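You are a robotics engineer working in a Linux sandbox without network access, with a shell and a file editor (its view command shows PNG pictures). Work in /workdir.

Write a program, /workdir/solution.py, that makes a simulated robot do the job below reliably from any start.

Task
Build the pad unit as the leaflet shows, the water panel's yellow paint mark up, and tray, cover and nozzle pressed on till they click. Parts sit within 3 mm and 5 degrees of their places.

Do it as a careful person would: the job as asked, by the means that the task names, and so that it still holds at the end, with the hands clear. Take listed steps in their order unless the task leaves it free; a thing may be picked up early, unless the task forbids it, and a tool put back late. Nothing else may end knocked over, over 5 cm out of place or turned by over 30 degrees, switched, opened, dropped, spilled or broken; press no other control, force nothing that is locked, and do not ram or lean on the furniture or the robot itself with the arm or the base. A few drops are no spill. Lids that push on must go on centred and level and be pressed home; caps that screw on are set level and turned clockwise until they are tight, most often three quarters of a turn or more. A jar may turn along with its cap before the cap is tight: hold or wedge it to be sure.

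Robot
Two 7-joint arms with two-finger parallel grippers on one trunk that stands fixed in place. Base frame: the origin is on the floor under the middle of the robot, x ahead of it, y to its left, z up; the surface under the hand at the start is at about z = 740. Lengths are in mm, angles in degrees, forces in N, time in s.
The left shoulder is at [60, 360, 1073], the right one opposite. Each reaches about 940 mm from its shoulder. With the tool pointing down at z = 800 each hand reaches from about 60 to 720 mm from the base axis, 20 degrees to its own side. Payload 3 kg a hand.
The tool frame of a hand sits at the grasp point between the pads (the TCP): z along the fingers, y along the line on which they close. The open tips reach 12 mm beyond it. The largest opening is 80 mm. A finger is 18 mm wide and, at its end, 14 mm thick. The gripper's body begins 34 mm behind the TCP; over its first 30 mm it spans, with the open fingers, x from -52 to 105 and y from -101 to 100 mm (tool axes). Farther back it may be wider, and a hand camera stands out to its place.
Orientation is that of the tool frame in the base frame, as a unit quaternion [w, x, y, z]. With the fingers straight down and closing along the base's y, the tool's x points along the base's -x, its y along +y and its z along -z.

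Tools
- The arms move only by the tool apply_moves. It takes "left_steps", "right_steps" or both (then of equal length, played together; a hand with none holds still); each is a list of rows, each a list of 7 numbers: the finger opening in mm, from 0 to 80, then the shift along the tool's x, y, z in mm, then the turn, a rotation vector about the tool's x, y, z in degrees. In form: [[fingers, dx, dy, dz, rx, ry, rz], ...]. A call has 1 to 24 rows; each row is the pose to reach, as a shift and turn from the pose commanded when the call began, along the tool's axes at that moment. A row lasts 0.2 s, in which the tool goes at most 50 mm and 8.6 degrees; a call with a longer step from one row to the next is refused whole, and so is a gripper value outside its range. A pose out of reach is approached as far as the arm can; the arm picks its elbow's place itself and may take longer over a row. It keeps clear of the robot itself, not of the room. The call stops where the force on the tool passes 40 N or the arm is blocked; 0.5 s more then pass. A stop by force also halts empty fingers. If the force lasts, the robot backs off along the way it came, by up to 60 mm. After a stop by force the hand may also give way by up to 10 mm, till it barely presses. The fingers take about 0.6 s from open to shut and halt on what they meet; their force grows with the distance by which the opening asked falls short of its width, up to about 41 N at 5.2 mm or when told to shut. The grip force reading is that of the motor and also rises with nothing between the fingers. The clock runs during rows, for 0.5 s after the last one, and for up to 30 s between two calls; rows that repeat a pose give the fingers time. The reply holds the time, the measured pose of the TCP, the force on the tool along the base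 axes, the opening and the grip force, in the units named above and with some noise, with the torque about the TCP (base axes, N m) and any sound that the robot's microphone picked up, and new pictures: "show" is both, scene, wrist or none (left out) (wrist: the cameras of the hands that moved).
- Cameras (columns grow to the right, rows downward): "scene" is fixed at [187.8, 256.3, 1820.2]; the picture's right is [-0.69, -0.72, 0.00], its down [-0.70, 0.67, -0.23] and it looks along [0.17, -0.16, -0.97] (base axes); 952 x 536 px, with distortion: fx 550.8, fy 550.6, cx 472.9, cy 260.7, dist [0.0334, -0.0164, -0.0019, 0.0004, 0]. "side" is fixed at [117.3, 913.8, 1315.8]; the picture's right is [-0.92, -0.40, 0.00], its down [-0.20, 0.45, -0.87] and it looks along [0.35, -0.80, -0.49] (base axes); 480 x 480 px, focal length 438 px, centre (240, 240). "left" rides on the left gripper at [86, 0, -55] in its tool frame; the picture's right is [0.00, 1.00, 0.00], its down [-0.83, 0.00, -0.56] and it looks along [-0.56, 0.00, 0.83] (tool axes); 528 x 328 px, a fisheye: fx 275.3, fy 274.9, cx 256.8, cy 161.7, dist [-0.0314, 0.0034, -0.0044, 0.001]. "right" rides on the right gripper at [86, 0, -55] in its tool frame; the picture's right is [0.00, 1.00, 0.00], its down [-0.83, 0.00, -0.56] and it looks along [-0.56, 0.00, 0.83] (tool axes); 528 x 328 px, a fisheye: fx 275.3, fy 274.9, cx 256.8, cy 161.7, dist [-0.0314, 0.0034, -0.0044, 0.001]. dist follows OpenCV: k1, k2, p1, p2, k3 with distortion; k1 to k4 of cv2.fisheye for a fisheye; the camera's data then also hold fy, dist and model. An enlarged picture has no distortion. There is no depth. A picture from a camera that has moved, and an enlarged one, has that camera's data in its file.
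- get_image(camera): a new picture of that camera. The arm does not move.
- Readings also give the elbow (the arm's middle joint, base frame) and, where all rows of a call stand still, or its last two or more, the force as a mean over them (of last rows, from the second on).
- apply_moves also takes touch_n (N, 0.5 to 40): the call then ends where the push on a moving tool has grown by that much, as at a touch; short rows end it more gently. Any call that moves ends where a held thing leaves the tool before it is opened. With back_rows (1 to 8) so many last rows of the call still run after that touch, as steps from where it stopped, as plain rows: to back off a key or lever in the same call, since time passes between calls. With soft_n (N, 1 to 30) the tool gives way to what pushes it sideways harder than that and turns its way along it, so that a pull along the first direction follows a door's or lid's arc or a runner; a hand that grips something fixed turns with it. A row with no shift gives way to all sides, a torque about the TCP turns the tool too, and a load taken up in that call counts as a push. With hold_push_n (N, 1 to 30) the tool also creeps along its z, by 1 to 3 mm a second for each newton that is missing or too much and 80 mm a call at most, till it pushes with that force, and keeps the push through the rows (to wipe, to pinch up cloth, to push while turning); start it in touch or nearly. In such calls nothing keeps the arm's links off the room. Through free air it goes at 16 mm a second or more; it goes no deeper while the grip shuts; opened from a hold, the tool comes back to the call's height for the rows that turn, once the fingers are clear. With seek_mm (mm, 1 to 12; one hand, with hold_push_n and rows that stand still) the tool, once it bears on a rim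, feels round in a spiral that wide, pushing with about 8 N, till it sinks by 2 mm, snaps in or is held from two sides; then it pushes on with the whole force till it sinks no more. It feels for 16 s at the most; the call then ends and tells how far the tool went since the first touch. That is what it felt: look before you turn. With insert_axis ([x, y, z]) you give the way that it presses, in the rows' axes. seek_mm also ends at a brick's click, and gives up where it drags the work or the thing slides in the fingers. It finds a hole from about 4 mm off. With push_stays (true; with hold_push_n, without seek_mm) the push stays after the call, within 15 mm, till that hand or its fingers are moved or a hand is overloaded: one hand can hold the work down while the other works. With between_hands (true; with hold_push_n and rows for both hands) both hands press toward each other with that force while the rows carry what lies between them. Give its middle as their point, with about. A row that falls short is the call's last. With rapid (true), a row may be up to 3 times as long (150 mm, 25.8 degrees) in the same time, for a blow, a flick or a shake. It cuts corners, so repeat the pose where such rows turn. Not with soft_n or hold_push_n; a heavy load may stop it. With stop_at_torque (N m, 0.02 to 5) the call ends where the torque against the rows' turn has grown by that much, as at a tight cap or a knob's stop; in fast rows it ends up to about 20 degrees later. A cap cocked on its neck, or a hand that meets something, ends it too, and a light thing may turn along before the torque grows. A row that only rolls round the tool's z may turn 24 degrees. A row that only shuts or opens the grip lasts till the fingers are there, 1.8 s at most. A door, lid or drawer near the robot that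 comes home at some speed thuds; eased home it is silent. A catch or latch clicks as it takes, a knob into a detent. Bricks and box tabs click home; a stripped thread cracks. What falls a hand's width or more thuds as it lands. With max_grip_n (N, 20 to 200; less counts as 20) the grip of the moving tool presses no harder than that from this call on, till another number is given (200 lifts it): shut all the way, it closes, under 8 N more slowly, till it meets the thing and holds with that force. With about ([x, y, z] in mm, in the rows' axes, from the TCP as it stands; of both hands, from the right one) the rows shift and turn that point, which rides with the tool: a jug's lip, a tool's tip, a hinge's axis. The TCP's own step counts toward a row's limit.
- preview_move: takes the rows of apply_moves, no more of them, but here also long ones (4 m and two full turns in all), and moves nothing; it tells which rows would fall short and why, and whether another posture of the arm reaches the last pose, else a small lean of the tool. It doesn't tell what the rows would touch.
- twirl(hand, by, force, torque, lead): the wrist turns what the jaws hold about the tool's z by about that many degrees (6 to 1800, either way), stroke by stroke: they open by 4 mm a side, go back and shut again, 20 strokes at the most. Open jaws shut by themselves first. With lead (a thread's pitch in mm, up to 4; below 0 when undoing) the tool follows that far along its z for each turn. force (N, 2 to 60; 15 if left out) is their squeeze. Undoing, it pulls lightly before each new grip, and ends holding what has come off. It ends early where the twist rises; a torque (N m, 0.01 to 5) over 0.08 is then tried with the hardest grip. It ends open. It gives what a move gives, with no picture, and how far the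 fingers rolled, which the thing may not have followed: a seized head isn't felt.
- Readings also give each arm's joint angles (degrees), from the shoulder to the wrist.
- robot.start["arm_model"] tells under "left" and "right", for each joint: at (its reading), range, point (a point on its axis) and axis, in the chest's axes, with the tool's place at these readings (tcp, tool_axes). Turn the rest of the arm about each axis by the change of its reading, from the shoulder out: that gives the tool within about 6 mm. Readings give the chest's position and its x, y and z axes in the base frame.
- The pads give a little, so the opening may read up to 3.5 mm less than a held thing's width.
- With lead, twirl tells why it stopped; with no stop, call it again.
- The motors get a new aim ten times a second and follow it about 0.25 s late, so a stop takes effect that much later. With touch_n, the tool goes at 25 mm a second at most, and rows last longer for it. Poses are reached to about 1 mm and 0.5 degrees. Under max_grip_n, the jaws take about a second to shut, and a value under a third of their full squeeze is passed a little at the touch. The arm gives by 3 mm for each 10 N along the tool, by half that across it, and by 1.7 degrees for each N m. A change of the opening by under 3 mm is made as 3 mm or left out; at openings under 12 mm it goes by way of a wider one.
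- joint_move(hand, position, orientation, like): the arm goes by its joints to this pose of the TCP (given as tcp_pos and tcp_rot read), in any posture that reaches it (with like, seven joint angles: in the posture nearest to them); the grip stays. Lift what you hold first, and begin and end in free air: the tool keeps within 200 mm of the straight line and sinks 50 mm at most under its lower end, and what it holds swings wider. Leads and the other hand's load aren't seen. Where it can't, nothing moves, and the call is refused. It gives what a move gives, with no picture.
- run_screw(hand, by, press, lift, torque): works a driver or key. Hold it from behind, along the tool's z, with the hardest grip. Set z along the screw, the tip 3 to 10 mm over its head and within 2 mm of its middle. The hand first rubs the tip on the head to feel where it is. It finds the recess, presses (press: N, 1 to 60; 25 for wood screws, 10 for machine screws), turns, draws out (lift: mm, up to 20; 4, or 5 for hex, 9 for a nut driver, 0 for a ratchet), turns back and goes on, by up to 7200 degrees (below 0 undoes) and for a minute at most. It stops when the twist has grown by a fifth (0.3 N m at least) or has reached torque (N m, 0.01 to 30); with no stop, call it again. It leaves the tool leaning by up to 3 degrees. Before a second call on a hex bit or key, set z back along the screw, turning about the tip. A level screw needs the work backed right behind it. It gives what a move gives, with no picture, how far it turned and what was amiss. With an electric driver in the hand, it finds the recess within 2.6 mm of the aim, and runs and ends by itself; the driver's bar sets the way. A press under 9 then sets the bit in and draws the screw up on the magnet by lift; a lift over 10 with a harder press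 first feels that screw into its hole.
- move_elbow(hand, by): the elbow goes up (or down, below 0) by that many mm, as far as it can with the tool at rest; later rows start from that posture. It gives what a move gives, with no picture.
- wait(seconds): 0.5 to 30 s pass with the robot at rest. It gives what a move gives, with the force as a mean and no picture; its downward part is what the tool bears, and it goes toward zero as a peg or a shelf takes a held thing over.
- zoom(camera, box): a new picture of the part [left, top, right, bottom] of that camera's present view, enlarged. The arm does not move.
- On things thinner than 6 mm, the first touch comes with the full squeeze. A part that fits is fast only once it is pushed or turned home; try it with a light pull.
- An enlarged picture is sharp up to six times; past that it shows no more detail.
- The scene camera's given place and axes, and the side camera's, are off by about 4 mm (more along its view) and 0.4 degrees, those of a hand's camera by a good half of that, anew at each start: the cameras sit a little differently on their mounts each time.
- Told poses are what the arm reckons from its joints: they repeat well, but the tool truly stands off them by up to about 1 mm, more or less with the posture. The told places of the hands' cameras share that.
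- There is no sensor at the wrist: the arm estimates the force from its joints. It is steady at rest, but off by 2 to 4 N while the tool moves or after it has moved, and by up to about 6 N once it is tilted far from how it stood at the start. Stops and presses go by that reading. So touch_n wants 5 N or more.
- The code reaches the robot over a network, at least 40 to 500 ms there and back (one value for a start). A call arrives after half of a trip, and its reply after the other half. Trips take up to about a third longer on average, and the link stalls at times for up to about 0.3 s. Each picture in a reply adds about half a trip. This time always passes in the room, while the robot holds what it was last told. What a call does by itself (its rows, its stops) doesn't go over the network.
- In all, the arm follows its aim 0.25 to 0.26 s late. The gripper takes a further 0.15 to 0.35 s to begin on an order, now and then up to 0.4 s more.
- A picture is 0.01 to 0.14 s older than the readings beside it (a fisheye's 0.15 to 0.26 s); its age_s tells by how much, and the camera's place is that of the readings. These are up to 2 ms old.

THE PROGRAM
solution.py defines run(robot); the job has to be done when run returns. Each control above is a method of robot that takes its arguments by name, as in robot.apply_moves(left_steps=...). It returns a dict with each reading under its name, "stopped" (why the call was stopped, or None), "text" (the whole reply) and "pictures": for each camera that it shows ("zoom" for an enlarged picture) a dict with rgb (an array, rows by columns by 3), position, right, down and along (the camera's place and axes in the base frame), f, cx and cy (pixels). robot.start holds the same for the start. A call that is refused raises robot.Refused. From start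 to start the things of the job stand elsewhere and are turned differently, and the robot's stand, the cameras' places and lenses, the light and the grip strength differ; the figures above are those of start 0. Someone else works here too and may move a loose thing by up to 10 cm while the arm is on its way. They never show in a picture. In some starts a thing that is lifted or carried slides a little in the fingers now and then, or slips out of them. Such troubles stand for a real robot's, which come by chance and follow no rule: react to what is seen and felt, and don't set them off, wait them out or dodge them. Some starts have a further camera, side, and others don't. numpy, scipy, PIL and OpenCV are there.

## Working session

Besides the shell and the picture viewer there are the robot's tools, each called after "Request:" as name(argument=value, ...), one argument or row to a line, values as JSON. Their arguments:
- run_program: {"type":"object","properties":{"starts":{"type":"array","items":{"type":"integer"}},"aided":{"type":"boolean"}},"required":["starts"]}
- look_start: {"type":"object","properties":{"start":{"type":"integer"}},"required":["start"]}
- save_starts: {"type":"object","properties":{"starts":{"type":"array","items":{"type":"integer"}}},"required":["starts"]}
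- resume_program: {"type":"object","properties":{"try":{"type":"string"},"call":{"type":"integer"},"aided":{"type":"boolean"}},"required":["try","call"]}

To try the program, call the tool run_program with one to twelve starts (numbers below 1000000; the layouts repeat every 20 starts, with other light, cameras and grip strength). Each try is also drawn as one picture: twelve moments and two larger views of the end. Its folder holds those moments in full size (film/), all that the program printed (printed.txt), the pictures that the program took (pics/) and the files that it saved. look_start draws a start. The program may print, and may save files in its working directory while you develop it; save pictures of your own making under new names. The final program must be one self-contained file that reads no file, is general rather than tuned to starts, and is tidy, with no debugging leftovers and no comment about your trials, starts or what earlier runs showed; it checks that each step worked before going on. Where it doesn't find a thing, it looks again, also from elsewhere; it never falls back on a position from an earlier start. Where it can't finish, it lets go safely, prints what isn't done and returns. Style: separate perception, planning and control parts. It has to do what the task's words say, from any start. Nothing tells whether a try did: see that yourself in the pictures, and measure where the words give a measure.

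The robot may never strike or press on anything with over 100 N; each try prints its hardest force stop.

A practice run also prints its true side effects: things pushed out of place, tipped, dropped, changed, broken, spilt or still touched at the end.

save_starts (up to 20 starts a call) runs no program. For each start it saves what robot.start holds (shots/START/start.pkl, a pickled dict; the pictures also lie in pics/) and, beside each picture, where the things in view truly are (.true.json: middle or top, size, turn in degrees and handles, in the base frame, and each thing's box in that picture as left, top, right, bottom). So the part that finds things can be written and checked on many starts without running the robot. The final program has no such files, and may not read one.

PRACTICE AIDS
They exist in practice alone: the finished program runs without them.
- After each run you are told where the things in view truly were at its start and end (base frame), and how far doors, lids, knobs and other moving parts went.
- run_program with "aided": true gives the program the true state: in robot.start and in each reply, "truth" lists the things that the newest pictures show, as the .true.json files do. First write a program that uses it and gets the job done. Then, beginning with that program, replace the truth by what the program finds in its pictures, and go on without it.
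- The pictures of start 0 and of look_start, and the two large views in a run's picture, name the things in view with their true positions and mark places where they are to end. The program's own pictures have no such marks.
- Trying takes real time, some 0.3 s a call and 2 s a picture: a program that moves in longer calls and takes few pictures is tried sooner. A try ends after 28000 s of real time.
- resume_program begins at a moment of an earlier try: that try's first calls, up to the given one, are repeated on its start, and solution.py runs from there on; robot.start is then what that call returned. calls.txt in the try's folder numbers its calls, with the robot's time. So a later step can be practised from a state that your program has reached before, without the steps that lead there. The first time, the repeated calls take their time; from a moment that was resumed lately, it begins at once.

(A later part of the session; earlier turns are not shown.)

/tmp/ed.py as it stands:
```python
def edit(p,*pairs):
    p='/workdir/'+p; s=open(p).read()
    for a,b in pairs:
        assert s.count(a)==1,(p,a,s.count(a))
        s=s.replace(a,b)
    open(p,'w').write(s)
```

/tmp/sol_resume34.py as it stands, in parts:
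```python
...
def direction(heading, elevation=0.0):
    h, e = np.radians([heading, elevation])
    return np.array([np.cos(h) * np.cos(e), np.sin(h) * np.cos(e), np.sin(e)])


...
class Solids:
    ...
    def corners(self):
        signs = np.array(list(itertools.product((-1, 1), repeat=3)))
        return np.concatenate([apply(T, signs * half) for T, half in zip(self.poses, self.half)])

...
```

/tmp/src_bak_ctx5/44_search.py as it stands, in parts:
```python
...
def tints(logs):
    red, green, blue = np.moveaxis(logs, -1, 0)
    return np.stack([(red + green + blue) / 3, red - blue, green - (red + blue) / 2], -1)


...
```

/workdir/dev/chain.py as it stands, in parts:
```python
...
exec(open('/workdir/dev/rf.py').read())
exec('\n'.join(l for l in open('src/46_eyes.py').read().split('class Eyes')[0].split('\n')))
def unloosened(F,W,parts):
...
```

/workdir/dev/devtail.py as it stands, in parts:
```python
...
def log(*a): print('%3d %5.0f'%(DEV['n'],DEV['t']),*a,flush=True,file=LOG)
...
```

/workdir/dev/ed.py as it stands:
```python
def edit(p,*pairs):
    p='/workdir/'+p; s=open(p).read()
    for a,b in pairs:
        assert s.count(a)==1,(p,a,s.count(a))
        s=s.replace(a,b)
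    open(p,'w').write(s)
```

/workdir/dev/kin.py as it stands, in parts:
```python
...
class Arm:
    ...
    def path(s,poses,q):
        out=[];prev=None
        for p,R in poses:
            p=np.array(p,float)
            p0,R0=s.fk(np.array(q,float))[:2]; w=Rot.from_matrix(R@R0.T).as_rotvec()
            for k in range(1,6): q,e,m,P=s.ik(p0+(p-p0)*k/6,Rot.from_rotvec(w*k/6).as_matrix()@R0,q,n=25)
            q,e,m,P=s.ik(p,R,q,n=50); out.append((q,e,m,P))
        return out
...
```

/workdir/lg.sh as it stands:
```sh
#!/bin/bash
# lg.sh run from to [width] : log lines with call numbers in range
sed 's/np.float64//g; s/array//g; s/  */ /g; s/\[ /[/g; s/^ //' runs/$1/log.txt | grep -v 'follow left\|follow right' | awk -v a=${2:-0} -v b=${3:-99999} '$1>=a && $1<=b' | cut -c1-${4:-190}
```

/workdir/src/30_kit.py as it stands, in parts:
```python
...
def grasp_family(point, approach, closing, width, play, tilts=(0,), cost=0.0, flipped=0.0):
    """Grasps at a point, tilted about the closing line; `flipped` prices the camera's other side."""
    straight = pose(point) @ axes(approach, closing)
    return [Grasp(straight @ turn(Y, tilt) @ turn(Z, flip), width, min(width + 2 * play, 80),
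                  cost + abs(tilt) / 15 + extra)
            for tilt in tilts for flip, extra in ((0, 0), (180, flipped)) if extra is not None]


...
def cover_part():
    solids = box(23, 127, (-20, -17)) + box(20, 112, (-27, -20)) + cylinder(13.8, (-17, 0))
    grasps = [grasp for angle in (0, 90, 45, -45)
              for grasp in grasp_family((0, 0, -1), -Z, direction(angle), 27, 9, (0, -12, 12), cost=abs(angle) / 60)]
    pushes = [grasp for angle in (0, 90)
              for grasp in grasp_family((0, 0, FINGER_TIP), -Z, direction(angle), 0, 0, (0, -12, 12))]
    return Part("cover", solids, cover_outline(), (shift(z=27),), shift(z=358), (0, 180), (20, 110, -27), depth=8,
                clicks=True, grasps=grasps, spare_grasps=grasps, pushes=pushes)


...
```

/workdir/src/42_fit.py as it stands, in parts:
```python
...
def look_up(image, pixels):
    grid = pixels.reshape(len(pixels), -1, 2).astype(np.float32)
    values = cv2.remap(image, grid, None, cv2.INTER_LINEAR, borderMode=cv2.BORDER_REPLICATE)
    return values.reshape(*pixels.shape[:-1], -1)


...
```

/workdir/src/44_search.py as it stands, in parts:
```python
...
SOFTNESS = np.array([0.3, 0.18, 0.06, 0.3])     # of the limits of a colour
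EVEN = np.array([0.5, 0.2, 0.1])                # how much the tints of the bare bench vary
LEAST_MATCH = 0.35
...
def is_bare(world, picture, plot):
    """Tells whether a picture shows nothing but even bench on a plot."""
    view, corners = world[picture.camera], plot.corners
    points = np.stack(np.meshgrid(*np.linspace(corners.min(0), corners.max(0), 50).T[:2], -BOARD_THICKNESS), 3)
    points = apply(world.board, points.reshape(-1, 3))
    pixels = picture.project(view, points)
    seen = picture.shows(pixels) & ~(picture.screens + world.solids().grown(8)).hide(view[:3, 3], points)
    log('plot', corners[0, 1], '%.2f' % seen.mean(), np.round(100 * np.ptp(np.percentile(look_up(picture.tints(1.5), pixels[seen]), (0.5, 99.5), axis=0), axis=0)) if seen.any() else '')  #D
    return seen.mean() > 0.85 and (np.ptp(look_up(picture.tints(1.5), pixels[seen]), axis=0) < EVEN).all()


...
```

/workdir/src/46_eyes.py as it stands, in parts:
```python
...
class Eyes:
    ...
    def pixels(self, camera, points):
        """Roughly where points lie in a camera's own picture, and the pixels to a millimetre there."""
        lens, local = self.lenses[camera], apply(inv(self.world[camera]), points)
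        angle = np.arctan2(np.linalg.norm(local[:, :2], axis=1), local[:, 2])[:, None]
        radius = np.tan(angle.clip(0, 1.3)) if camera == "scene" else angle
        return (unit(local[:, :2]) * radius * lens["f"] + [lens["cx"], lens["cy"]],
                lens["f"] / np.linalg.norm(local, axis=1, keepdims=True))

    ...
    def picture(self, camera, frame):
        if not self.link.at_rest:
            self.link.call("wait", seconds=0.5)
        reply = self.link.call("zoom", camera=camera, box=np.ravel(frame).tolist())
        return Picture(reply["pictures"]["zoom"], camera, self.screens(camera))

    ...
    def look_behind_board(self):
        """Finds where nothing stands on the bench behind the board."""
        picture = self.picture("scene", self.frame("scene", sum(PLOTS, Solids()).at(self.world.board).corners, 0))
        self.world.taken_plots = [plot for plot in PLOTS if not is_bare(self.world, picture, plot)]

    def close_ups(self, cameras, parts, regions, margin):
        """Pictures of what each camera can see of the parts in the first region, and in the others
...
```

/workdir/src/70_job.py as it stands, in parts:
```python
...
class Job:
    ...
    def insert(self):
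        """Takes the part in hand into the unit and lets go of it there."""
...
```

View /workdir/v/m.png

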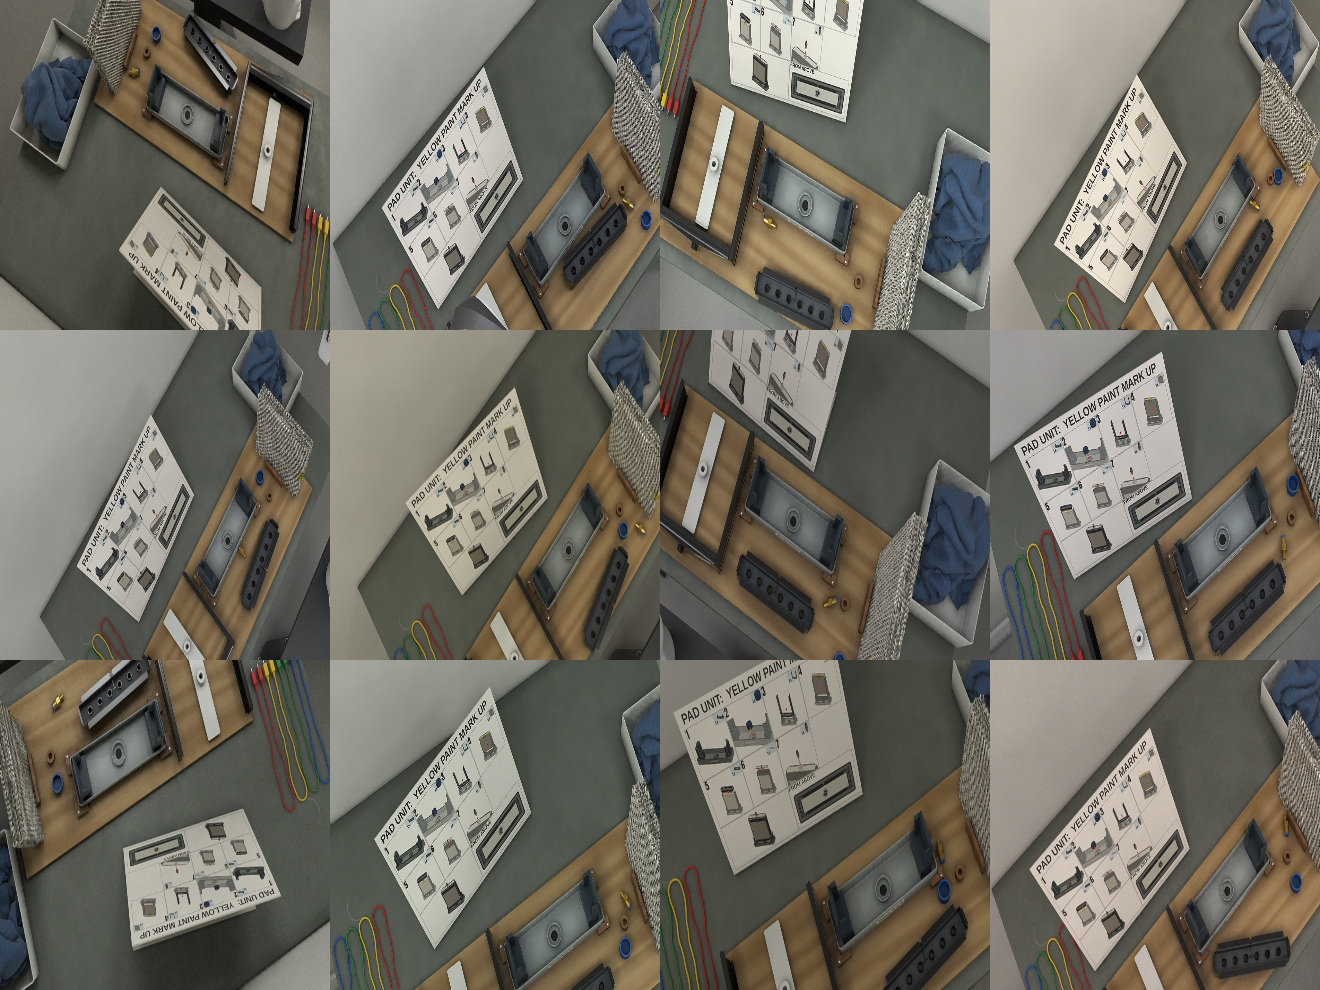

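```bash
cd /workdir && export OMP_NUM_THREADS=1 && python - <<'E'
import sys; sys.path.insert(0,'dev')
from ed import edit
edit('src/44_search.py',('''    log('plot', corners[0, 1], '%.2f' % seen.mean(), np.round(100 * np.ptp(np.percentile(look_up(picture.tints(1.5), pixels[seen]), (0.5, 99.5), axis=0), axis=0)) if seen.any() else '')  #D
    return seen.mean() > 0.85 and (np.ptp(look_up(picture.tints(1.5), pixels[seen]), axis=0) < EVEN).all()
''','''    if seen.mean() < 0.75:
        return False
    low, high = np.percentile(look_up(picture.tints(1.5), pixels[seen]), (0.5, 99.5), axis=0)
    return bool((high - low < EVEN).all())
'''),('EVEN = np.array([0.5, 0.2, 0.1])                # how much the tints of the bare bench vary','EVEN = np.array([0.58, 0.08, 0.06])             # how much the tints of the bare bench vary, shadows and all'))
edit('src/46_eyes.py',('''if not is_bare(self.world, picture, plot)]
''','''if not is_bare(self.world, picture, plot)]
        log('plots taken', [plot.corners[0, 1] for plot in self.world.taken_plots])  #D
'''))
edit('src/30_kit.py',('''    grasps = [grasp for angle in (0, 90, 45, -45)
              for grasp in grasp_family((0, 0, -1), -Z, direction(angle), 27, 9, (0, -12, 12), cost=abs(angle) / 60)]''',
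'''    grasps = [grasp for angle, (tilts, height) in itertools.product((0, 90, 45, -45), (((0,), -3), ((-12, 12), -1.5)))
              for grasp in grasp_family((0, 0, height), -Z, direction(angle), 27, 9, tilts, cost=abs(angle) / 60)]'''))
E
grep -l "^Traceback" runs/02[2-9]*/log.txt runs/03[0-3]*/log.txt; grep -n "TROUBLE\|TEXT" runs/032_start86/log.txt | cut -c1-400; ./lg.sh 032_start86 24 80 220 | grep -v "in view\|ends " | head -50
```

```text
runs/027_start34/log.txt
58: 53    60 TEXT ['stops so far: 1, the hardest at 40 N', 'stopped in row 11 (left hand): the force on the tool passed its limit at 40 N (the readings are from after the stop); the commanded pose is now the measured one']
59: 53    60 TROUBLE the left hand was stopped: stopped in row 11 (left hand): the force on the tool passed its limit at 40 N (the readings are from after the stop); the commanded pose is now the measured one
60: 54    63 TEXT ['stops so far: 1, the hardest at 40 N']
65: 60    68 TEXT ['stops so far: 1, the hardest at 40 N']
68: 65    73 TEXT ['stops so far: 1, the hardest at 40 N']
72: 70    76 TEXT ['stops so far: 1, the hardest at 40 N']
73: 71    79 TEXT ['stops so far: 1, the hardest at 40 N']
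77: 76    83 TEXT ['stops so far: 1, the hardest at 40 N']
78: 77    84 TEXT ['stops so far: 1, the hardest at 40 N']
79: 78    86 TEXT ['stops so far: 1, the hardest at 40 N']
81: 79    87 TEXT ['stops so far: 1, the hardest at 40 N']
90: 86    93 TEXT ['stops so far: 1, the hardest at 40 N']
91: 87    95 TEXT ['stops so far: 1, the hardest at 40 N']
92: 88    97 TEXT ['stops so far: 1, the hardest at 40 N']
93: 89    98 TEXT ['stops so far: 1, the hardest at 40 N']
97: 92   102 TEXT ['stops so far: 1, the hardest at 40 N']
98: 93   104 TEXT ['stops so far: 1, the hardest at 40 N']
99: 94   107 TEXT ['stops so far: 1, the hardest at 40 N']
102: 97   110 TEXT ['stops so far: 1, the hardest at 40 N']
103: 98   113 TEXT ['stops so far: 1, the hardest at 40 N']
105: 99   114 TEXT ['stops so far: 1, the hardest at 40 N']
106:100   116 TEXT ['stops so far: 1, the hardest at 40 N']
108:103   119 TEXT ['stops so far: 1, the hardest at 40 N']
109:104   121 TEXT ['stops so far: 1, the hardest at 40 N']
110:105   122 TEXT ['stops so far: 1, the hardest at 40 N']
111:106   124 TEXT ['stops so far: 1, the hardest at 40 N']
112:107   126 TEXT ['stops so far: 1, the hardest at 40 N']
116:110   130 TEXT ['stops so far: 1, the hardest at 40 N']
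117:111   132 TEXT ['stops so far: 1, the hardest at 40 N']
121:118   137 TEXT ['stops so far: 1, the hardest at 40 N']
124:125   145 TEXT ['stops so far: 1, the hardest at 40 N']
125:126   150 TEXT ['stops so far: 1, the hardest at 40 N']
126:127   153 TEXT ['stops so far: 1, the hardest at 40 N']
129:134   161 TEXT ['stops so far: 1, the hardest at 40 N']
130:135   163 TEXT ['stops so far: 1, the hardest at 40 N']
134:142   168 TEXT ['stops so far: 1, the hardest at 40 N']
135:143   170 TEXT ['stops so far: 1, the hardest at 40 N']
139:152   176 TEXT ['stops so far: 1, the hardest at 40 N']
140:153   178 TEXT ['stops so far: 1, the hardest at 40 N']
142:154   180 TEXT ['stops so far: 1, the hardest at 40 N']
143:155   182 TEXT ['stops so far: 1, the hardest at 40 N']
144:156   184 TEXT ['stops so far: 1, the hardest at 40 N']
145:157   186 TEXT ['stops so far: 1, the hardest at 40 N']
147:158   187 TEXT ['stops so far: 1, the hardest at 40 N']
155:164   193 TEXT ['stops so far: 1, the hardest at 40 N']
156:165   196 TEXT ['stops so far: 1, the hardest at 40 N']
157:166   198 TEXT ['stops so far: 1, the hardest at 40 N']
162:169   200 TEXT ['stops so far: 1, the hardest at 40 N']
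163:170   202 TEXT ['stops so far: 1, the hardest at 40 N']
164:171   205 TEXT ['stops so far: 1, the hardest at 40 N']
168:174   208 TEXT ['stops so far: 1, the hardest at 40 N']
169:175   211 TEXT ['stops so far: 1, the hardest at 40 N']
171:176   212 TEXT ['stops so far: 1, the hardest at 40 N']
172:177   215 TEXT ['stops so far: 1, the hardest at 40 N']
174:180   218 TEXT ['stops so far: 1, the hardest at 40 N']
175:181   220 TEXT ['stops so far: 1, the hardest at 40 N']
176:182   222 TEXT ['stops so far: 1, the hardest at 40 N']
177:183   223 TEXT ['stops so far: 1, the hardest at 40 N']
181:186   227 TEXT ['stops so far: 1, the hardest at 40 N']
182:187   229 TEXT ['stops so far: 1, the hardest at 40 N']
183:188   230 TEXT ['stops so far: 1, the hardest at 40 N']
187:197   237 TEXT ['stops so far: 1, the hardest at 40 N']
190:206   247 TEXT ['stops so far: 1, the hardest at 40 N']
191:207   253 TEXT ['stops so far: 1, the hardest at 40 N']
192:208   256 TEXT ['stops so far: 1, the hardest at 40 N']
195:217   266 TEXT ['stops so far: 1, the hardest at 40 N']
196:218   270 TEXT ['stops so far: 1, the hardest at 40 N']
200:226   276 TEXT ['stops so far: 1, the hardest at 40 N']
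201:227   278 TEXT ['stops so far: 1, the hardest at 40 N']
205:232   282 TEXT ['stops so far: 1, the hardest at 40 N']
206:233   284 TEXT ['stops so far: 1, the hardest at 40 N']
207:234   287 TEXT ['stops so far: 1, the hardest at 40 N']
208:235   289 TEXT ['stops so far: 1, the hardest at 40 N']
210:236   291 TEXT ['stops so far: 1, the hardest at 40 N']
211:237   293 TEXT ['stops so far: 1, the hardest at 40 N']
212:238   295 TEXT ['stops so far: 1, the hardest at 40 N']
214:239   298 TEXT ['stops so far: 1, the hardest at 40 N']
215:240   299 TEXT ['stops so far: 1, the hardest at 40 N']
216:241   301 TEXT ['stops so far: 1, the hardest at 40 N']
217:242   303 TEXT ['stops so far: 1, the hardest at 40 N']
218:243   305 TEXT ['stops so far: 1, the hardest at 40 N']
222:250   314 TEXT ['stops so far: 1, the hardest at 40 N']
223:251   315 TEXT ['stops so far: 1, the hardest at 40 N']
226:258   322 TEXT ['stops so far: 1, the hardest at 40 N']
230:265   327 TEXT ['stops so far: 1, the hardest at 40 N']
231:266   330 TEXT ['stops so far: 1, the hardest at 40 N']
234:274   336 TEXT ['stops so far: 1, the hardest at 40 N']
235:275   337 TEXT ['stops so far: 1, the hardest at 40 N']
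236:276   340 TEXT ['stops so far: 1, the hardest at 40 N']
238:277   341 TEXT ['stops so far: 1, the hardest at 40 N']
240:278   343 TEXT ['stops so far: 1, the hardest at 40 N']
241:279   344 TEXT ['stops so far: 1, the hardest at 40 N']
248:284   348 TEXT ['stops so far: 1, the hardest at 40 N']
249:285   350 TEXT ['stops so far: 1, the hardest at 40 N']
251:286   352 TEXT ['stops so far: 1, the hardest at 40 N']
252:287   354 TEXT ['stops so far: 1, the hardest at 40 N']
256:290   358 TEXT ['stops so far: 1, the hardest at 40 N']
257:291   360 TEXT ['stops so far: 1, the hardest at 40 N']
258:292   363 TEXT ['stops so far: 1, the hardest at 40 N']
260:293   364 TEXT ['stops so far: 1, the hardest at 40 N']
261:294   367 TEXT ['stops so far: 1, the hardest at 40 N']
263:294   367 TROUBLE the panel did not sit well
264:295   369 TEXT ['stops so far: 1, the hardest at 40 N']
266:296   372 TEXT ['stops so far: 1, the hardest at 40 N']
267:297   373 TEXT ['stops so far: 1, the hardest at 40 N']
268:298   375 TEXT ['stops so far: 1, the hardest at 40 N']
269:299   377 TEXT ['stops so far: 1, the hardest at 40 N']
273:307   382 TEXT ['stops so far: 1, the hardest at 40 N']
276:315   389 TEXT ['stops so far: 1, the hardest at 40 N']
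280:322   394 TEXT ['stops so far: 1, the hardest at 40 N']
281:323   397 TEXT ['stops so far: 1, the hardest at 40 N']
284:332   403 TEXT ['stops so far: 1, the hardest at 40 N']
285:333   404 TEXT ['stops so far: 1, the hardest at 40 N']
286:334   406 TEXT ['stops so far: 1, the hardest at 40 N']
287:335   408 TEXT ['stops so far: 1, the hardest at 40 N']
289:336   409 TEXT ['stops so far: 1, the hardest at 40 N']
291:337   411 TEXT ['stops so far: 1, the hardest at 40 N']
292:338   412 TEXT ['stops so far: 1, the hardest at 40 N']
298:343   416 TEXT ['stops so far: 1, the hardest at 40 N']
299:344   418 TEXT ['stops so far: 1, the hardest at 40 N']
306:349   422 TEXT ['stops so far: 1, the hardest at 40 N']
307:350   424 TEXT ['stops so far: 1, the hardest at 40 N']
308:351   426 TEXT ['stops so far: 1, the hardest at 40 N']
313:354   429 TEXT ['stops so far: 1, the hardest at 40 N']
314:355   432 TEXT ['stops so far: 1, the hardest at 40 N']
318:358   435 TEXT ['stops so far: 1, the hardest at 40 N']
319:359   438 TEXT ['stops so far: 1, the hardest at 40 N']
321:360   439 TEXT ['stops so far: 1, the hardest at 40 N']
322:361   441 TEXT ['stops so far: 1, the hardest at 40 N']
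324:364   444 TEXT ['stops so far: 1, the hardest at 40 N']
325:365   446 TEXT ['stops so far: 1, the hardest at 40 N']
326:366   447 TEXT ['stops so far: 1, the hardest at 40 N']
330:369   452 TEXT ['stops so far: 1, the hardest at 40 N']
334:375   457 TEXT ['stops so far: 1, the hardest at 40 N']
337:381   462 TEXT ['stops so far: 1, the hardest at 40 N']
340:386   469 TEXT ['stops so far: 1, the hardest at 40 N']
342:387   473 TEXT ['heard: snap', 'stops so far: 1, the hardest at 40 N']
344:388   475 TEXT ['stops so far: 1, the hardest at 40 N']
345:389   477 TEXT ['stops so far: 1, the hardest at 40 N']
348:397   482 TEXT ['stops so far: 1, the hardest at 40 N']
350:398   485 TEXT ['stops so far: 1, the hardest at 40 N']
351:399   488 TEXT ['stops so far: 1, the hardest at 40 N']
356:403   491 TEXT ['stops so far: 1, the hardest at 40 N']
357:404   492 TEXT ['stops so far: 1, the hardest at 40 N']
361:407   496 TEXT ['stops so far: 1, the hardest at 40 N']
362:408   498 TEXT ['stops so far: 1, the hardest at 40 N']
363:409   500 TEXT ['stops so far: 1, the hardest at 40 N']
366:412   503 TEXT ['stops so far: 1, the hardest at 40 N']
367:413   505 TEXT ['stops so far: 1, the hardest at 40 N']
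369:414   507 TEXT ['stops so far: 1, the hardest at 40 N']
370:415   509 TEXT ['stops so far: 1, the hardest at 40 N']
372:418   512 TEXT ['stops so far: 1, the hardest at 40 N']
373:419   514 TEXT ['stops so far: 1, the hardest at 40 N']
374:420   516 TEXT ['stops so far: 1, the hardest at 40 N']
375:421   517 TEXT ['stops so far: 1, the hardest at 40 N']
379:424   522 TEXT ['stops so far: 1, the hardest at 40 N']
380:425   523 TEXT ['stops so far: 1, the hardest at 40 N']
384:431   528 TEXT ['stops so far: 1, the hardest at 40 N']
387:436   534 TEXT ['stops so far: 1, the hardest at 40 N']
389:437   537 TEXT ['heard: snap', 'stops so far: 1, the hardest at 40 N']
391:438   539 TEXT ['stops so far: 1, the hardest at 40 N']
392:439   541 TEXT ['stops so far: 1, the hardest at 40 N']
395:446   546 TEXT ['stops so far: 1, the hardest at 40 N']
396:447   548 TEXT ['stops so far: 1, the hardest at 40 N']
398:448   550 TEXT ['stops so far: 1, the hardest at 40 N']
399:449   551 TEXT ['stops so far: 1, the hardest at 40 N']
401:450   553 TEXT ['stops so far: 1, the hardest at 40 N']
405:453   564 TEXT ['stops so far: 1, the hardest at 40 N']
406:454   566 TEXT ['stops so far: 1, the hardest at 40 N']
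407:455   568 TEXT ['stops so far: 1, the hardest at 40 N']
408:456   569 TEXT ['stops so far: 1, the hardest at 40 N']
412:459   572 TEXT ['stops so far: 1, the hardest at 40 N']
413:460   574 TEXT ['stops so far: 1, the hardest at 40 N']
414:461   577 TEXT ['stops so far: 1, the hardest at 40 N']
417:464   580 TEXT ['stops so far: 1, the hardest at 40 N']
418:465   582 TEXT ['stops so far: 1, the hardest at 40 N']
420:466   583 TEXT ['stops so far: 1, the hardest at 40 N']
421:467   586 TEXT ['stops so far: 1, the hardest at 40 N']
423:470   588 TEXT ['stops so far: 1, the hardest at 40 N']
426:473   591 TEXT ['stops so far: 1, the hardest at 40 N']
427:474   594 TEXT ['stops so far: 1, the hardest at 40 N']
428:475   595 TEXT ['stops so far: 1, the hardest at 40 N']
429:476   598 TEXT ['stops so far: 1, the hardest at 40 N']
433:479   601 TEXT ['stops so far: 1, the hardest at 40 N']
434:480   603 TEXT ['stops so far: 1, the hardest at 40 N']
435:481   605 TEXT ['stops so far: 1, the hardest at 40 N']
436:482   606 TEXT ['stops so far: 1, the hardest at 40 N']
437:483   608 TEXT ['stops so far: 1, the hardest at 40 N']
441:486   612 TEXT ['stops so far: 1, the hardest at 40 N']
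442:487   613 TEXT ['stops so far: 1, the hardest at 40 N']
443:488   616 TEXT ['stops so far: 1, the hardest at 40 N']
446:491   619 TEXT ['stops so far: 1, the hardest at 40 N']
447:492   621 TEXT ['stops so far: 1, the hardest at 40 N']
449:493   623 TEXT ['stops so far: 1, the hardest at 40 N']
450:494   625 TEXT ['stops so far: 1, the hardest at 40 N']
452:495   627 TEXT ['stops so far: 1, the hardest at 40 N']
453:496   628 TEXT ['stops so far: 1, the hardest at 40 N']
454:497   630 TEXT ['stops so far: 1, the hardest at 40 N']
455:498   631 TEXT ['stops so far: 1, the hardest at 40 N']
459:501   636 TEXT ['stops so far: 1, the hardest at 40 N']
460:502   638 TEXT ['stops so far: 1, the hardest at 40 N']
464:507   643 TEXT ['stops so far: 1, the hardest at 40 N']
467:512   648 TEXT ['stops so far: 1, the hardest at 40 N']
469:513   652 TEXT ['heard: snap', 'stops so far: 1, the hardest at 40 N']
471:514   654 TEXT ['stops so far: 1, the hardest at 40 N']
472:515   656 TEXT ['stops so far: 1, the hardest at 40 N']
475:520   660 TEXT ['stops so far: 1, the hardest at 40 N']
476:521   662 TEXT ['stops so far: 1, the hardest at 40 N']
477:522   664 TEXT ['stops so far: 1, the hardest at 40 N']
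479:523   665 TEXT ['stops so far: 1, the hardest at 40 N']
480:524   668 TEXT ['stops so far: 1, the hardest at 40 N']
481:525   670 TEXT ['stops so far: 1, the hardest at 40 N']
24 10 #18 follow 0.86:9*,0.86:1,0.87:-4 s nozzle 0.86 d0.0/0.0 T-B[-0.5 -0.2 0.3] y38.0 t90
24 10 plan strainer ('left', '7.7', ([0., 0., 24., 44., 163., -5.]), 54, ([68., 25., 0., 122., -18., 24., 51.]), ([490., 34., 758.]))
29 30 #19 follow 0.83:-3*,0.83:-6,0.83:-9 l strainer 0.83 d1.5/0.5 T-B[0.2 -0.9 0.5] y-23.0 t0
29 30 moved by 1.5
34 38 #20 follow 0.82:-1*,0.82:-5,0.82:-11 l strainer 0.82 d0.1/2.4 T-B[0.1 -0.9 0.5] y-23.0 t0
34 38 moved by 0.1
36 42 grip left strainer 36.2 38.1 [0.2 0.9 0.5]
40 46 #21 follow 0.76:-3*,0.77:-9,0.76:-15 l strainer 0.76 d0.6/0.0 T-B[0.1 -0.7 0.1] y-22.0 t0
44 51 #22 follow 0.76:5*,0.81:-1,0.81:-7 l strainer 0.76 d0.6/0.5 T-B[1.3 -0.5 -0.3] y-17.0 t0; base 0.70 d0.7/0.1 T-B[1.4 -0.4 0. ] y-90.0 t0
44 51 views right 0 []
47 51 #23 follow 0.85:15*,0.86:7,0.86:0 lrs strainer 0.85 d0.4/0.4 T-B[1.2 -0.6 -0.6] y-17.0 t0; base 0.73 d0.4/0.1 T-B[1. -0.5 0. ] y-90.0 t0
47 51 > strainer off [-0.3 -1.7 44.6 0.6 0.8 0.1] doubt [0.26 0.29 0.19] ('slid', ([-0.9, 0. , -0. , -0.1, 0.8, 0. ]))
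52 57 #24 follow 0.88:12*,0.88:3,0.88:-4 lrs strainer 0.88 d0.1/0.0 T-B[0.9 -0.9 0.1] y-17.0 t1; base 0.68 d0.4/0.0 T-B[0.7 -0.7 -0. ] y-90.0 t0
52 57 > strainer off [-0.2 0.3 13.9 0.1 0. 0.1] doubt [0.24 0.29 0.19] ('slid', ([-0.8, -0. , 0.1, -0.1, 0.8, 0. ]))
53 60 TEXT ['stops so far: 1, the hardest at 40 N', 'stopped in row 11 (left hand): the force on the tool passed its limit at 40 N (the readings are from after the stop); the commanded pose is now the measured one']
53 60 TROUBLE the left hand was stopped: stopped in row 11 (left hand): the force on the tool passed its limit at 40 N (the readings are from after the stop); the commanded pose is now the measured one
54 63 TEXT ['stops so far: 1, the hardest at 40 N']
56 64 #25 follow 0.82:11*,0.82:5,0.82:-2 l strainer 0.82 d0.2/0.2 T-B[0.5 -0.8 -0.1] y-17.0 t1; base 0.74 d0.3/0.0 T-B[1. -0.6 -0. ] y-90.0 t0
56 64 views right 0 []
59 64 #26 follow 0.86:17*,0.86:9,0.86:1 lrs strainer 0.86 d0.3/0.1 T-B[0.7 -0.9 -0.3] y-17.0 t1; base 0.74 d0.1/0.0 T-B[1.1 -0.5 -0. ] y-90.0 t0
59 64 > strainer off [0.4 0.4 44.3 0.2 0.3 0.1] doubt [0.23 0.26 0.18] ('slid', ([-1. , -0. , -0. , -0.1, 1.1, 0. ]))
60 68 TEXT ['stops so far: 1, the hardest at 40 N']
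64 69 #27 follow 0.88:14*,0.88:5,0.88:-2 lrs strainer 0.88 d0.1/0.1 T-B[1.4 -1.2 -0.1] y-17.0 t1; base 0.67 d0.3/0.0 T-B[0.9 -0.7 -0. ] y-90.0 t0
64 69 > strainer off [-0.5 -0.5 14.1 0.2 0.2 0.1] doubt [0.23 0.28 0.18] ('slid', ([-0.8, -0. , 0. , -0.1, 1. , 0. ]))
65 73 TEXT ['stops so far: 1, the hardest at 40 N']
65 73 down [0.1 0.2 0.7] False [0.6 0.5 1. ]
69 74 #28 follow 0.72:6*,0.71:-2,0.71:-9 lrs strainer 0.72 d0.3/0.0 T-B[1. -1. 0.4] y-17.0 t1; base 0.68 d0.3/0.0 T-B[0.9 -0.4 -0. ] y-90.0 t0
69 74 > strainer off [-0.2 0.7 0.5 0.2 0.2 0.1] doubt [0.28 0.34 0.22] ('slid', ([-0.6, -0. , 0.3, -0.1, 1. , 0. ]))
70 76 TEXT ['stops so far: 1, the hardest at 40 N']
71 79 TEXT ['stops so far: 1, the hardest at 40 N']
75 80 #29 follow 0.71:9*,0.72:5,0.73:-1 lrs strainer 0.71 d0.7/0.2 T-B[0.9 -0.5 -0.2] y-17.0 t0; base 0.70 d0.5/0.0 T-B[1.1 -0. 0. ] y-90.0 t0
75 80 > FINAL False strainer off [0.2 0.5 0.2 0. 0.1 0.2] doubt [0.18 0.24 0.19]
75 80 miss strainer 0.5
76 83 TEXT ['stops so far: 1, the hardest at 40 N']
77 84 TEXT ['stops so far: 1, the hardest at 40 N']
78 86 TEXT ['stops so far: 1, the hardest at 40 N']
79 87 TEXT ['stops so far: 1, the hardest at 40 N']
```

```bash
cd /workdir && export OMP_NUM_THREADS=1 && grep -n "TEXT" dev/devtail.py | cut -c1-300; python - <<'E'
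import pickle,numpy as np
np.set_printoptions(suppress=True,precision=1,linewidth=200)
D=pickle.load(open('runs/032_start86/dev.pkl','rb'))
for c in D['calls']:
    if c[0] in (42,48,53,54,60,65): r=c[3]; print(c[0],c[1],r['left_tcp_pos'],r['left_joint angles'],r['left_wrist_force'],r['left_elbow'])
print(D['start']['arm_model']['left']['range'])
E
sed -n 46,107p src/25_robot.py
```

```text
17:        if extra: log('TEXT',[l[:300] for l in extra])
42 joint_move [487.9, 34.3, 826.0] [37.5, 21.3, -0.8, 137.1, -7.4, 9.9, 14.0] [-0.4, 1.4, -0.1] [213.1, 244.0, 1337.2]
48 apply_moves [488.0, 36.8, 795.4] [38.1, 26.1, -1.9, 136.7, -8.0, 4.5, 14.5] [0.7, 0.5, -0.5] [229.0, 231.1, 1321.0]
53 apply_moves [488.3, 36.6, 782.3] [38.5, 28.2, -2.3, 136.0, -8.2, 3.0, 14.8] [0.2, 1.1, 0.1] [236.0, 224.1, 1311.8]
54 apply_moves [488.2, 36.8, 825.4] [37.3, 21.3, -1.0, 137.8, -7.7, 8.2, 14.0] [0.0, 0.6, -0.2] [213.1, 244.9, 1338.2]
60 apply_moves [487.5, 35.9, 795.5] [38.3, 26.1, -1.9, 136.6, -8.1, 4.5, 14.7] [0.0, -0.6, 0.6] [229.1, 230.0, 1320.0]
65 apply_moves [488.2, 36.7, 782.2] [38.4, 28.3, -2.2, 136.0, -8.2, 3.0, 14.8] [0.6, 0.5, 1.0] [236.1, 224.9, 1312.1]
[[-164.0, 164.0], [-99.0, 99.0], [-164.0, 164.0], [6.0, 174.0], [-164.0, 164.0], [-33.0, 179.0], [-209.0, 119.0]]
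        turns = np.eye(3) + np.sin(angle) * self.cross + (1 - np.cos(angle)) * (self.cross @ self.cross)
        links = np.tile(np.eye(4), (len(q), 7, 1, 1))
        links[..., :3, :3] = turns
        links[..., :3, 3] = self.points - (turns @ self.points[..., None])[..., 0]
        for joint in range(1, 7):
            links[:, joint] = links[:, joint - 1] @ links[:, joint]
        points = (links[..., :3, :3] @ self.points[..., None])[..., 0] + links[..., :3, 3]
        return links[:, 6] @ self.tool, points, (links[..., :3, :3] @ self.axes[..., None])[..., 0]

    def margin(self, q):
        """How far the joints are from their limits; a stretched elbow and a folded wrist count as such."""
        return np.c_[q - self.low, self.high - q, q[:, 3] - 35, 150 - q[:, 5]].min(1)

    def strain(self, q):
        """How contorted the postures are."""
        return (((q - self.middle) / [150, 90, 70, 120, 110, 70, 170]) ** 2).sum(1)

    def solve(self, targets, seeds, rounds=12, easy=False):
        """Postures that reach the targets, and their margins (-90 where there is none).

        They are the nearest to the seeds, as the robot finds them on a straight move, or, if
        `easy`, those with the elbow on top."""
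        q = np.array(np.broadcast_to(seeds, (len(targets), 7)), float)
        for left in range(rounds, -1, -1):
            tool, points, ways = self.forward(q)
            turns = targets[:, :3, :3] @ tool[:, :3, :3].swapaxes(1, 2)
            error = np.c_[(targets - tool)[:, :3, 3] / 300, Rotation.from_matrix(turns).as_rotvec()]
            if not left:
                break
            J = np.concatenate([np.cross(ways, tool[:, None, :3, 3] - points) / 300, ways], 2).swapaxes(1, 2)
            inverse = np.linalg.solve(J @ J.swapaxes(1, 2) + 5e-4 * np.eye(6), J).swapaxes(1, 2)
            pull = np.zeros_like(q)
            if easy and left > 6:
                pull[:, 2] = -0.7 * np.radians(q[:, 2])
            step = np.degrees(pull + (inverse @ (error[..., None] - J @ pull[..., None]))[..., 0])
            q += step * np.minimum(1, 20 / np.abs(step).max(1, keepdims=True).clip(1e-9))
            if easy:
                q[:, 6] = (q[:, 6] - self.middle[6] + 180) % 360 - 180 + self.middle[6]
            q[:, :6] = q[:, :6].clip(self.low[:6], self.high[:6])
        return q, np.where(np.linalg.norm(error, axis=1) < 0.003, self.margin(q), -90.0)

    def swivelled(self, q, angle):
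        """The postures with the elbow swung round the line from the shoulder to the wrist."""
        points, signs = self.forward(q)[1], [self.sense, 1, self.sense]
        swing = Rotation.from_rotvec(unit(points[:, 4] - points[:, 1]) * angle, degrees=True)
        shoulder = Rotation.from_euler("ZYZ", q[:, :3] * signs, degrees=True)
        one = (swing * shoulder).as_euler("ZYZ", degrees=True) * signs
        other = (one * [1, -1, 1] + [360, 180, 360]) % 360 - 180
        return np.c_[np.where(np.abs(one[:, 2:]) < 90, one, other), q[:, 3:]]

    def balls(self, q):
        """The middles of the balls, of sizes RADII, that cover the arm's links."""
        tool, points, ways = self.forward(q)
        shoulder, elbow, wrist = points[:, 1], points[:, 3], points[:, 4]
        along = ways[:, 4] * np.sign((ways[:, 4] * (wrist - elbow)).sum(1, keepdims=True))
        upper = [shoulder + (points[:, 2] - shoulder) * share for share in (0, 0.35, 0.7)]
        lower = [wrist - along * back + self.sense * ways[:, 5] * aside
                 for back, aside in ((330, 0), (260, 0), (200, 40), (140, 70), (70, 80), (0, 70), (0, 15), (0, -15))]
        head = [tool[:, :3, 3] - tool[:, :3, 2] * back for back in (155, 200, 245)]
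        return np.stack(upper + [elbow] + lower + head, 1)
```

```bash
cd /workdir && export OMP_NUM_THREADS=1 && sed -n 14,18p dev/devtail.py | cut -c1-260; sed -n 85,305p src/42_fit.py
```

```text
    if name not in('zoom','wait'):
        DEV['calls'].append((DEV['n'],name,args,{k:v for k,v in reply.items() if k not in('pictures','text','truth')}))
        extra=[l for l in reply['text'].split('\n') if not l.startswith(('time','left_','right_','chest','left joints','right joints')) and 'as much as was asked' not in l]
        if extra: log('TEXT',[l[:300] for l in extra])
_pi=Picture.__init__
    peaks: np.ndarray        # where the edges lie, in pixels from the piece
    strengths: np.ndarray
    clutter: np.ndarray      # how much edge strength there is to a pixel of search line
    width: np.ndarray        # how closely the true edge is expected
    chance: np.ndarray       # that it shows at all
    weight: np.ndarray       # less than 1, since the pieces of one edge share their errors
    owner: np.ndarray
    ways: np.ndarray         # the direction in the room that lies across the piece
    debug: np.ndarray  #D

    @staticmethod
    def joined(several):
        return Readings(*(np.concatenate(columns) for columns in zip(*(vars(one).values() for one in several))))

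    def odds(self, moved, width, rows=slice(None)):
        """For pieces moved so far, how well each edge explains them, against none doing so."""
        off = (self.peaks[rows] - moved[..., None]) / width[..., None]
        scale = self.chance[rows] / (1 - self.chance[rows]) / (2.5 * width * self.clutter[rows])
        return self.strengths[rows] * scale[..., None] * np.exp(-0.5 * off ** 2)


def read_edges(world, picture, part, covariance):
    """Searches across each visible piece of the part's outline, as far as the covariance asks."""
    view, outline = world[picture.camera], part.outline
    pieces, edge, side = visible_pieces(world, part, view[:3, 3], picture.screens)
    pixels = picture.project(view, pieces)
    usable = picture.shows(pixels, 3).all(1) & (np.linalg.norm(pixels[:, -1] - pixels[:, 0], axis=1) > 3)
    pieces, pixels, edge, side = (values[usable] for values in (pieces, pixels, edge, side))
    length = np.linalg.norm(pixels[:, -1] - pixels[:, 0], axis=1)
    normals = unit(np.gradient(pixels, axis=1))[..., ::-1] * [-1, 1]
    middle, normal = pixels[:, PIECE_POINTS // 2], normals[:, PIECE_POINTS // 2]
    offsets = middle[None] - middle[:, None]
    crowded = ((np.abs(normal @ normal.T) > 0.97) & (np.abs((offsets * normal[:, None]).sum(2)) < 2.5)
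               & (np.linalg.norm(offsets, axis=2) < 0.7 * length[:, None] + 2.5) & (edge != edge[:, None])).any(1)
    keep = (side != 0) | ~crowded
    if keep.sum() < 3:
        return None
    points, pixels, normals, normal, edge, side, length = (
        values[keep] for values in (pieces[:, PIECE_POINTS // 2], pixels, normals, normal, edge, side, length))

    local = apply(inv(view), points)
    scale = picture.f / local[:, 2]
    ways = np.c_[normal, -(normal * local[:, :2]).sum(1) / local[:, 2]] * scale[:, None] @ view[:3, :3].T
    slopes = world.slopes(part, points, ways) - world.slopes(picture.camera, points, ways)
    reach = 3 * np.sqrt((slopes @ covariance * slopes).sum(1)) + 5
    step = max(1.0, np.percentile(reach, 80) / REACH, np.median(scale) * (0.5 if outline.ragged else 0.15))

    lines = pixels[:, None] + step * np.arange(-REACH - 1, REACH + 2)[:, None, None] * normals[:, None]
    if outline.ragged:
        profile = look_up(picture.roughness(np.median(scale)), lines).mean(2)
        response = (profile[:, 2:, 0] - profile[:, :-2, 0]).clip(*np.where(side > 0, [[0], [9]], [[-9], [0]])[..., None])
        response = contrast = np.abs(response) / step * max(1.2, 1.1 * np.median(scale)) * 0.3
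    else:
        profile = look_up(picture.light(0.55 * step), lines).mean(2)
        change = (profile[:, 2:] - profile[:, :-2]) / 2
        response = np.sqrt((change ** 2).mean(2))
        response *= np.where(change.mean(2) * (side * outline.tone)[:, None] < 0, 0.3, 1)
        contrast = response / profile[:, 1:-1].mean(2) / 2
    before, here, after = response[:, :-2], response[:, 1:-1], response[:, 2:]
    floor = np.maximum(0.008, 2.5 * np.percentile(contrast, 25, axis=1, keepdims=True))
    strength = np.where(contrast > floor, contrast / (contrast + 0.05), 0)[:, 1:-1] * (here > before) * (here >= after)
    place = step * (np.arange(1 - REACH, REACH) + 0.5 * (before - after) / np.minimum(before - 2 * here + after, -1e-9))
    near = np.abs(np.arange(1 - REACH, REACH) * step) < np.maximum(reach, 10 * step)[:, None]
    best = np.argsort(-strength * near, axis=1)[:, :PEAKS]
    clutter = ((strength * near).sum(1) + 0.6) / near.sum(1) / step
    width = np.hypot(0.45 * step, scale * model_error(outline))
    weight = trust(outline) * np.bincount(edge)[edge] ** -0.5 * np.minimum(length / 12, 1) * np.where(side != 0, 1, 0.5)
    return Readings(slopes, np.take_along_axis(np.where(strength > 0, place, 0), best, 1),
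                    np.take_along_axis(strength * near, best, 1), clutter, width, np.where(side != 0, 0.85, 0.55),
                    weight, np.full(len(edge), part), unit(ways),
                    np.c_[edge, side, pixels[:, 0], pixels[:, -1], normal, ways @ world[part][:3, :3], apply(inv(world[part]), points)],  #D
                    )


def sample_matches(readings, covariance, count=400):
    """Likely errors, found by matching piece after piece in many ways at once (a particle filter)."""
    errors, covariance, weights = np.zeros((count, len(covariance))), covariance.copy(), np.ones(count)
    random = np.random.default_rng(0)
    promise = readings.strengths.max(1) * readings.chance / readings.clutter * readings.weight ** 0.5
    for row in np.argsort(-promise * random.uniform(0.3, 1, len(promise)))[:150]:
        gain = covariance @ readings.slopes[row]
        variance = gain @ readings.slopes[row] + (1.5 * readings.width[row]) ** 2
        moved = errors @ readings.slopes[row]
        odds = np.c_[readings.odds(moved, np.sqrt(variance), row), np.ones(count)].cumsum(1)
        choice = (odds < random.uniform(0, odds[:, -1])[:, None]).sum(1)
        surprise = np.where(choice < PEAKS, readings.peaks[row, choice % PEAKS] - moved,
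                            random.normal(0, np.sqrt(variance), count))
        errors += np.outer(surprise, gain / variance)
        covariance -= np.outer(gain, gain / variance)
        weights *= odds[:, -1] ** 0.5
        weights /= weights.sum()
        if (weights ** 2).sum() > 2.5 / count:
            errors, weights = errors[random.choice(count, count, p=weights)], np.ones(count)
    return errors[random.choice(count, 6, p=weights / weights.sum())]


def polish(readings, covariance, so_far, error):
    """The nearest best error by reweighted least squares, its covariance, and the evidence for it: the
    logarithm of how much likelier the readings are with the outlines there than with nothing there.

    The readings were taken with the error `so_far` already allowed for."""
    slopes = readings.slopes
    for blur in (1.6, 1.3, 1, 1, 1, 1):
        odds = readings.odds(slopes @ (error - so_far), blur * readings.width)
        total = odds.sum(1)
        target = (odds * readings.peaks).sum(1) / np.maximum(total, 1e-12) + slopes @ so_far
        weighted = slopes.T * (total / (1 + total) * readings.weight / readings.width ** 2)
        shrink = np.linalg.inv(np.eye(len(covariance)) + covariance @ weighted @ slopes)
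        error = shrink @ covariance @ weighted @ target
    surprise = error @ weighted @ (target - slopes @ error)
    evidence = readings.weight @ np.log((1 + total) * (1 - readings.chance)) + (np.linalg.slogdet(shrink)[1] - surprise) / 2
    return error, shrink @ covariance, evidence, total


def share_found(readings, found, part):
    """The share of a part's edges that were found. The direction that is worst borne out counts for
    half, since a part that has slid along its length still matches on its long sides."""
    own = readings.owner == part
    weight, ways = (readings.weight * readings.chance)[own], readings.ways[own]
    overall = weight @ found[own] / (weight.sum() + 0.5)
    directional = np.linalg.solve(ways.T * weight @ ways + np.eye(3) / 2,
                                  ways.T * weight * found[own] @ ways + overall * np.eye(3) / 2)
    return (overall + np.linalg.eigvals(directional).real.min()) / 2


@dataclass
class Fit:
    world: World          # as it is in the light of some pictures
    support: dict         # for each part, the share of its edges that were found
    evidence: float
    error: np.ndarray     # by which the world was corrected
    reach: np.ndarray     # the covariance within which a better fit may still lie


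def improve(world, pictures, parts, last, search=True):
    """The distinct fits that are found from an earlier one on, the best first."""
    found = [read_edges(last.world, picture, part, last.reach) for picture in pictures for part in parts]
    if not any(found):
        return [last]
    readings, fits = Readings.joined(filter(None, found)), []
    starts = [last.error, *(last.error + sample_matches(readings, last.reach) if search else ())]
    optima = [polish(readings, world.covariance, last.error, start) for start in starts]
    for error, left, evidence, odds in sorted(optima, key=lambda optimum: -optimum[2]):
        if all(np.abs(readings.slopes @ (error - other.error) / readings.width).max() > 5 for other in fits):
            trial = world.copy()
            trial.correct(error)
            trial.covariance = (left + left.T) / 2
            support = {part: share_found(readings, odds / (1 + odds), part) for part in parts}
            fits.append(Fit(trial, support, evidence, error, 4 * left + 0.03 * last.reach))
    return fits


def fit(world, pictures, parts):
    """Fits the outlines of these parts to the pictures. If the first part fits poorly, other ways are tried."""
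    fits, start = [], Fit(world.copy(), dict.fromkeys(parts, 0.0), 0.0, np.zeros(len(world.covariance)), world.covariance)
    for rough in improve(world, pictures, parts, start)[:3]:
        better = improve(world, pictures, parts, rough)[0]
        fits.append(improve(world, pictures, parts, better, search=False)[0])
        if all(fits[-1].support[part] >= GOOD_SUPPORT for part in parts[:1]):
            break
    return max(fits, key=lambda one: one.evidence)


def explain(world, pictures, parts):
    """A fit of those of the parts that show in the pictures."""
    result = fit(world, pictures, parts)
    if any(0 < share < LEAST_SUPPORT for share in result.support.values()):
        rest = explain(world, pictures, [part for part in parts if result.support[part] >= LEAST_SUPPORT])
        DEV['rejected'] = result  #D
        return replace(rest, support={**dict.fromkeys(parts, 0.0), **rest.support})
    return result


def follow(world, pictures, part, others, motion, frame, least):
    """Fits a part that may have moved by a covariance about a frame, taking it to have moved no more than
    the pictures call for. Gives None if it does not show in them."""
    results = []
    for scale, doubt, needed in ((0.02, 0, least), (1, 3, least), (8, 6, least + 0.13)):
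        trial = world.copy()
        trial.loosen([part], scale * motion, frame)
        result = explain(trial, pictures, [part, *others])
        result.evidence -= doubt
        DEV['follow'] = DEV.get('follow', []) * (doubt > 0) + [result]  #D
        if result.support[part] >= needed:
            results.append(result)
    return max(results, key=lambda result: result.evidence, default=None)


def panel_end(world, picture, end):
    """The middle of one end of the panel's top, as x and y in the axes of its seat. Seen from straight
    above, the end stands out light against the frame's dark leg."""
    x, y = np.meshgrid(np.arange(-25, 25.1, 0.25), np.arange(111, 138, 0.25))
    points = apply(world.seat(PANEL), np.dstack([x, end * y, np.full(x.shape, -PANEL.foot[2])]))
    grey = look_up(picture.tints(0.7), picture.project(world[picture.camera], points))[..., 0]
    dark, light = np.median(grey[y > 134]), np.percentile(grey[y < 120], 85)
    strips = np.pad(np.uint8(grey > dark + 0.55 * (light - dark)), 20)
    filled = cv2.morphologyEx(strips, cv2.MORPH_CLOSE, np.ones((17, 17), np.uint8))[20:-20, 20:-20]
    return np.array([np.average(x, weights=filled * (y < 122) + 1e-9),
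                     end * (y.min() + np.ptp(y) * filled[np.abs(x) < 15].mean())])


def foresee(world, view, screens, parts):
    """The world with the covariance that it would have after a picture of these parts from this pose."""
    trial, eye = world.copy(), view[:3, 3]
    trial.place("trial camera", view, spread(1, 0.2))
    known = np.zeros_like(trial.covariance)
    for part in parts:
        pieces, edge, side = visible_pieces(world, part, eye, screens)
        points = pieces[:, PIECE_POINTS // 2]
        rays, local = points - eye, apply(inv(view), points)
        ways = np.cross(unit(rays), pieces[:, -1] - pieces[:, 0])
        distance = np.linalg.norm(rays, axis=1)
        weight = (trust(part.outline) * np.bincount(edge)[edge] ** -0.5 * np.where(side != 0, 0.8, 0.2)
                  * np.minimum(np.linalg.norm(ways, axis=1) * 50 / distance, 1)
                  * (np.abs(local[:, :2]) < [1.1, 0.6] * local[:, 2:]).all(1))
        slopes = trial.slopes(part, points, unit(ways)) - trial.slopes("trial camera", points, unit(ways))
        known += slopes.T * weight / (model_error(part.outline) ** 2 + (distance / 1000) ** 2) @ slopes
    trial.covariance = np.linalg.solve(np.eye(len(known)) + trial.covariance @ known, trial.covariance)
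    return trial
```

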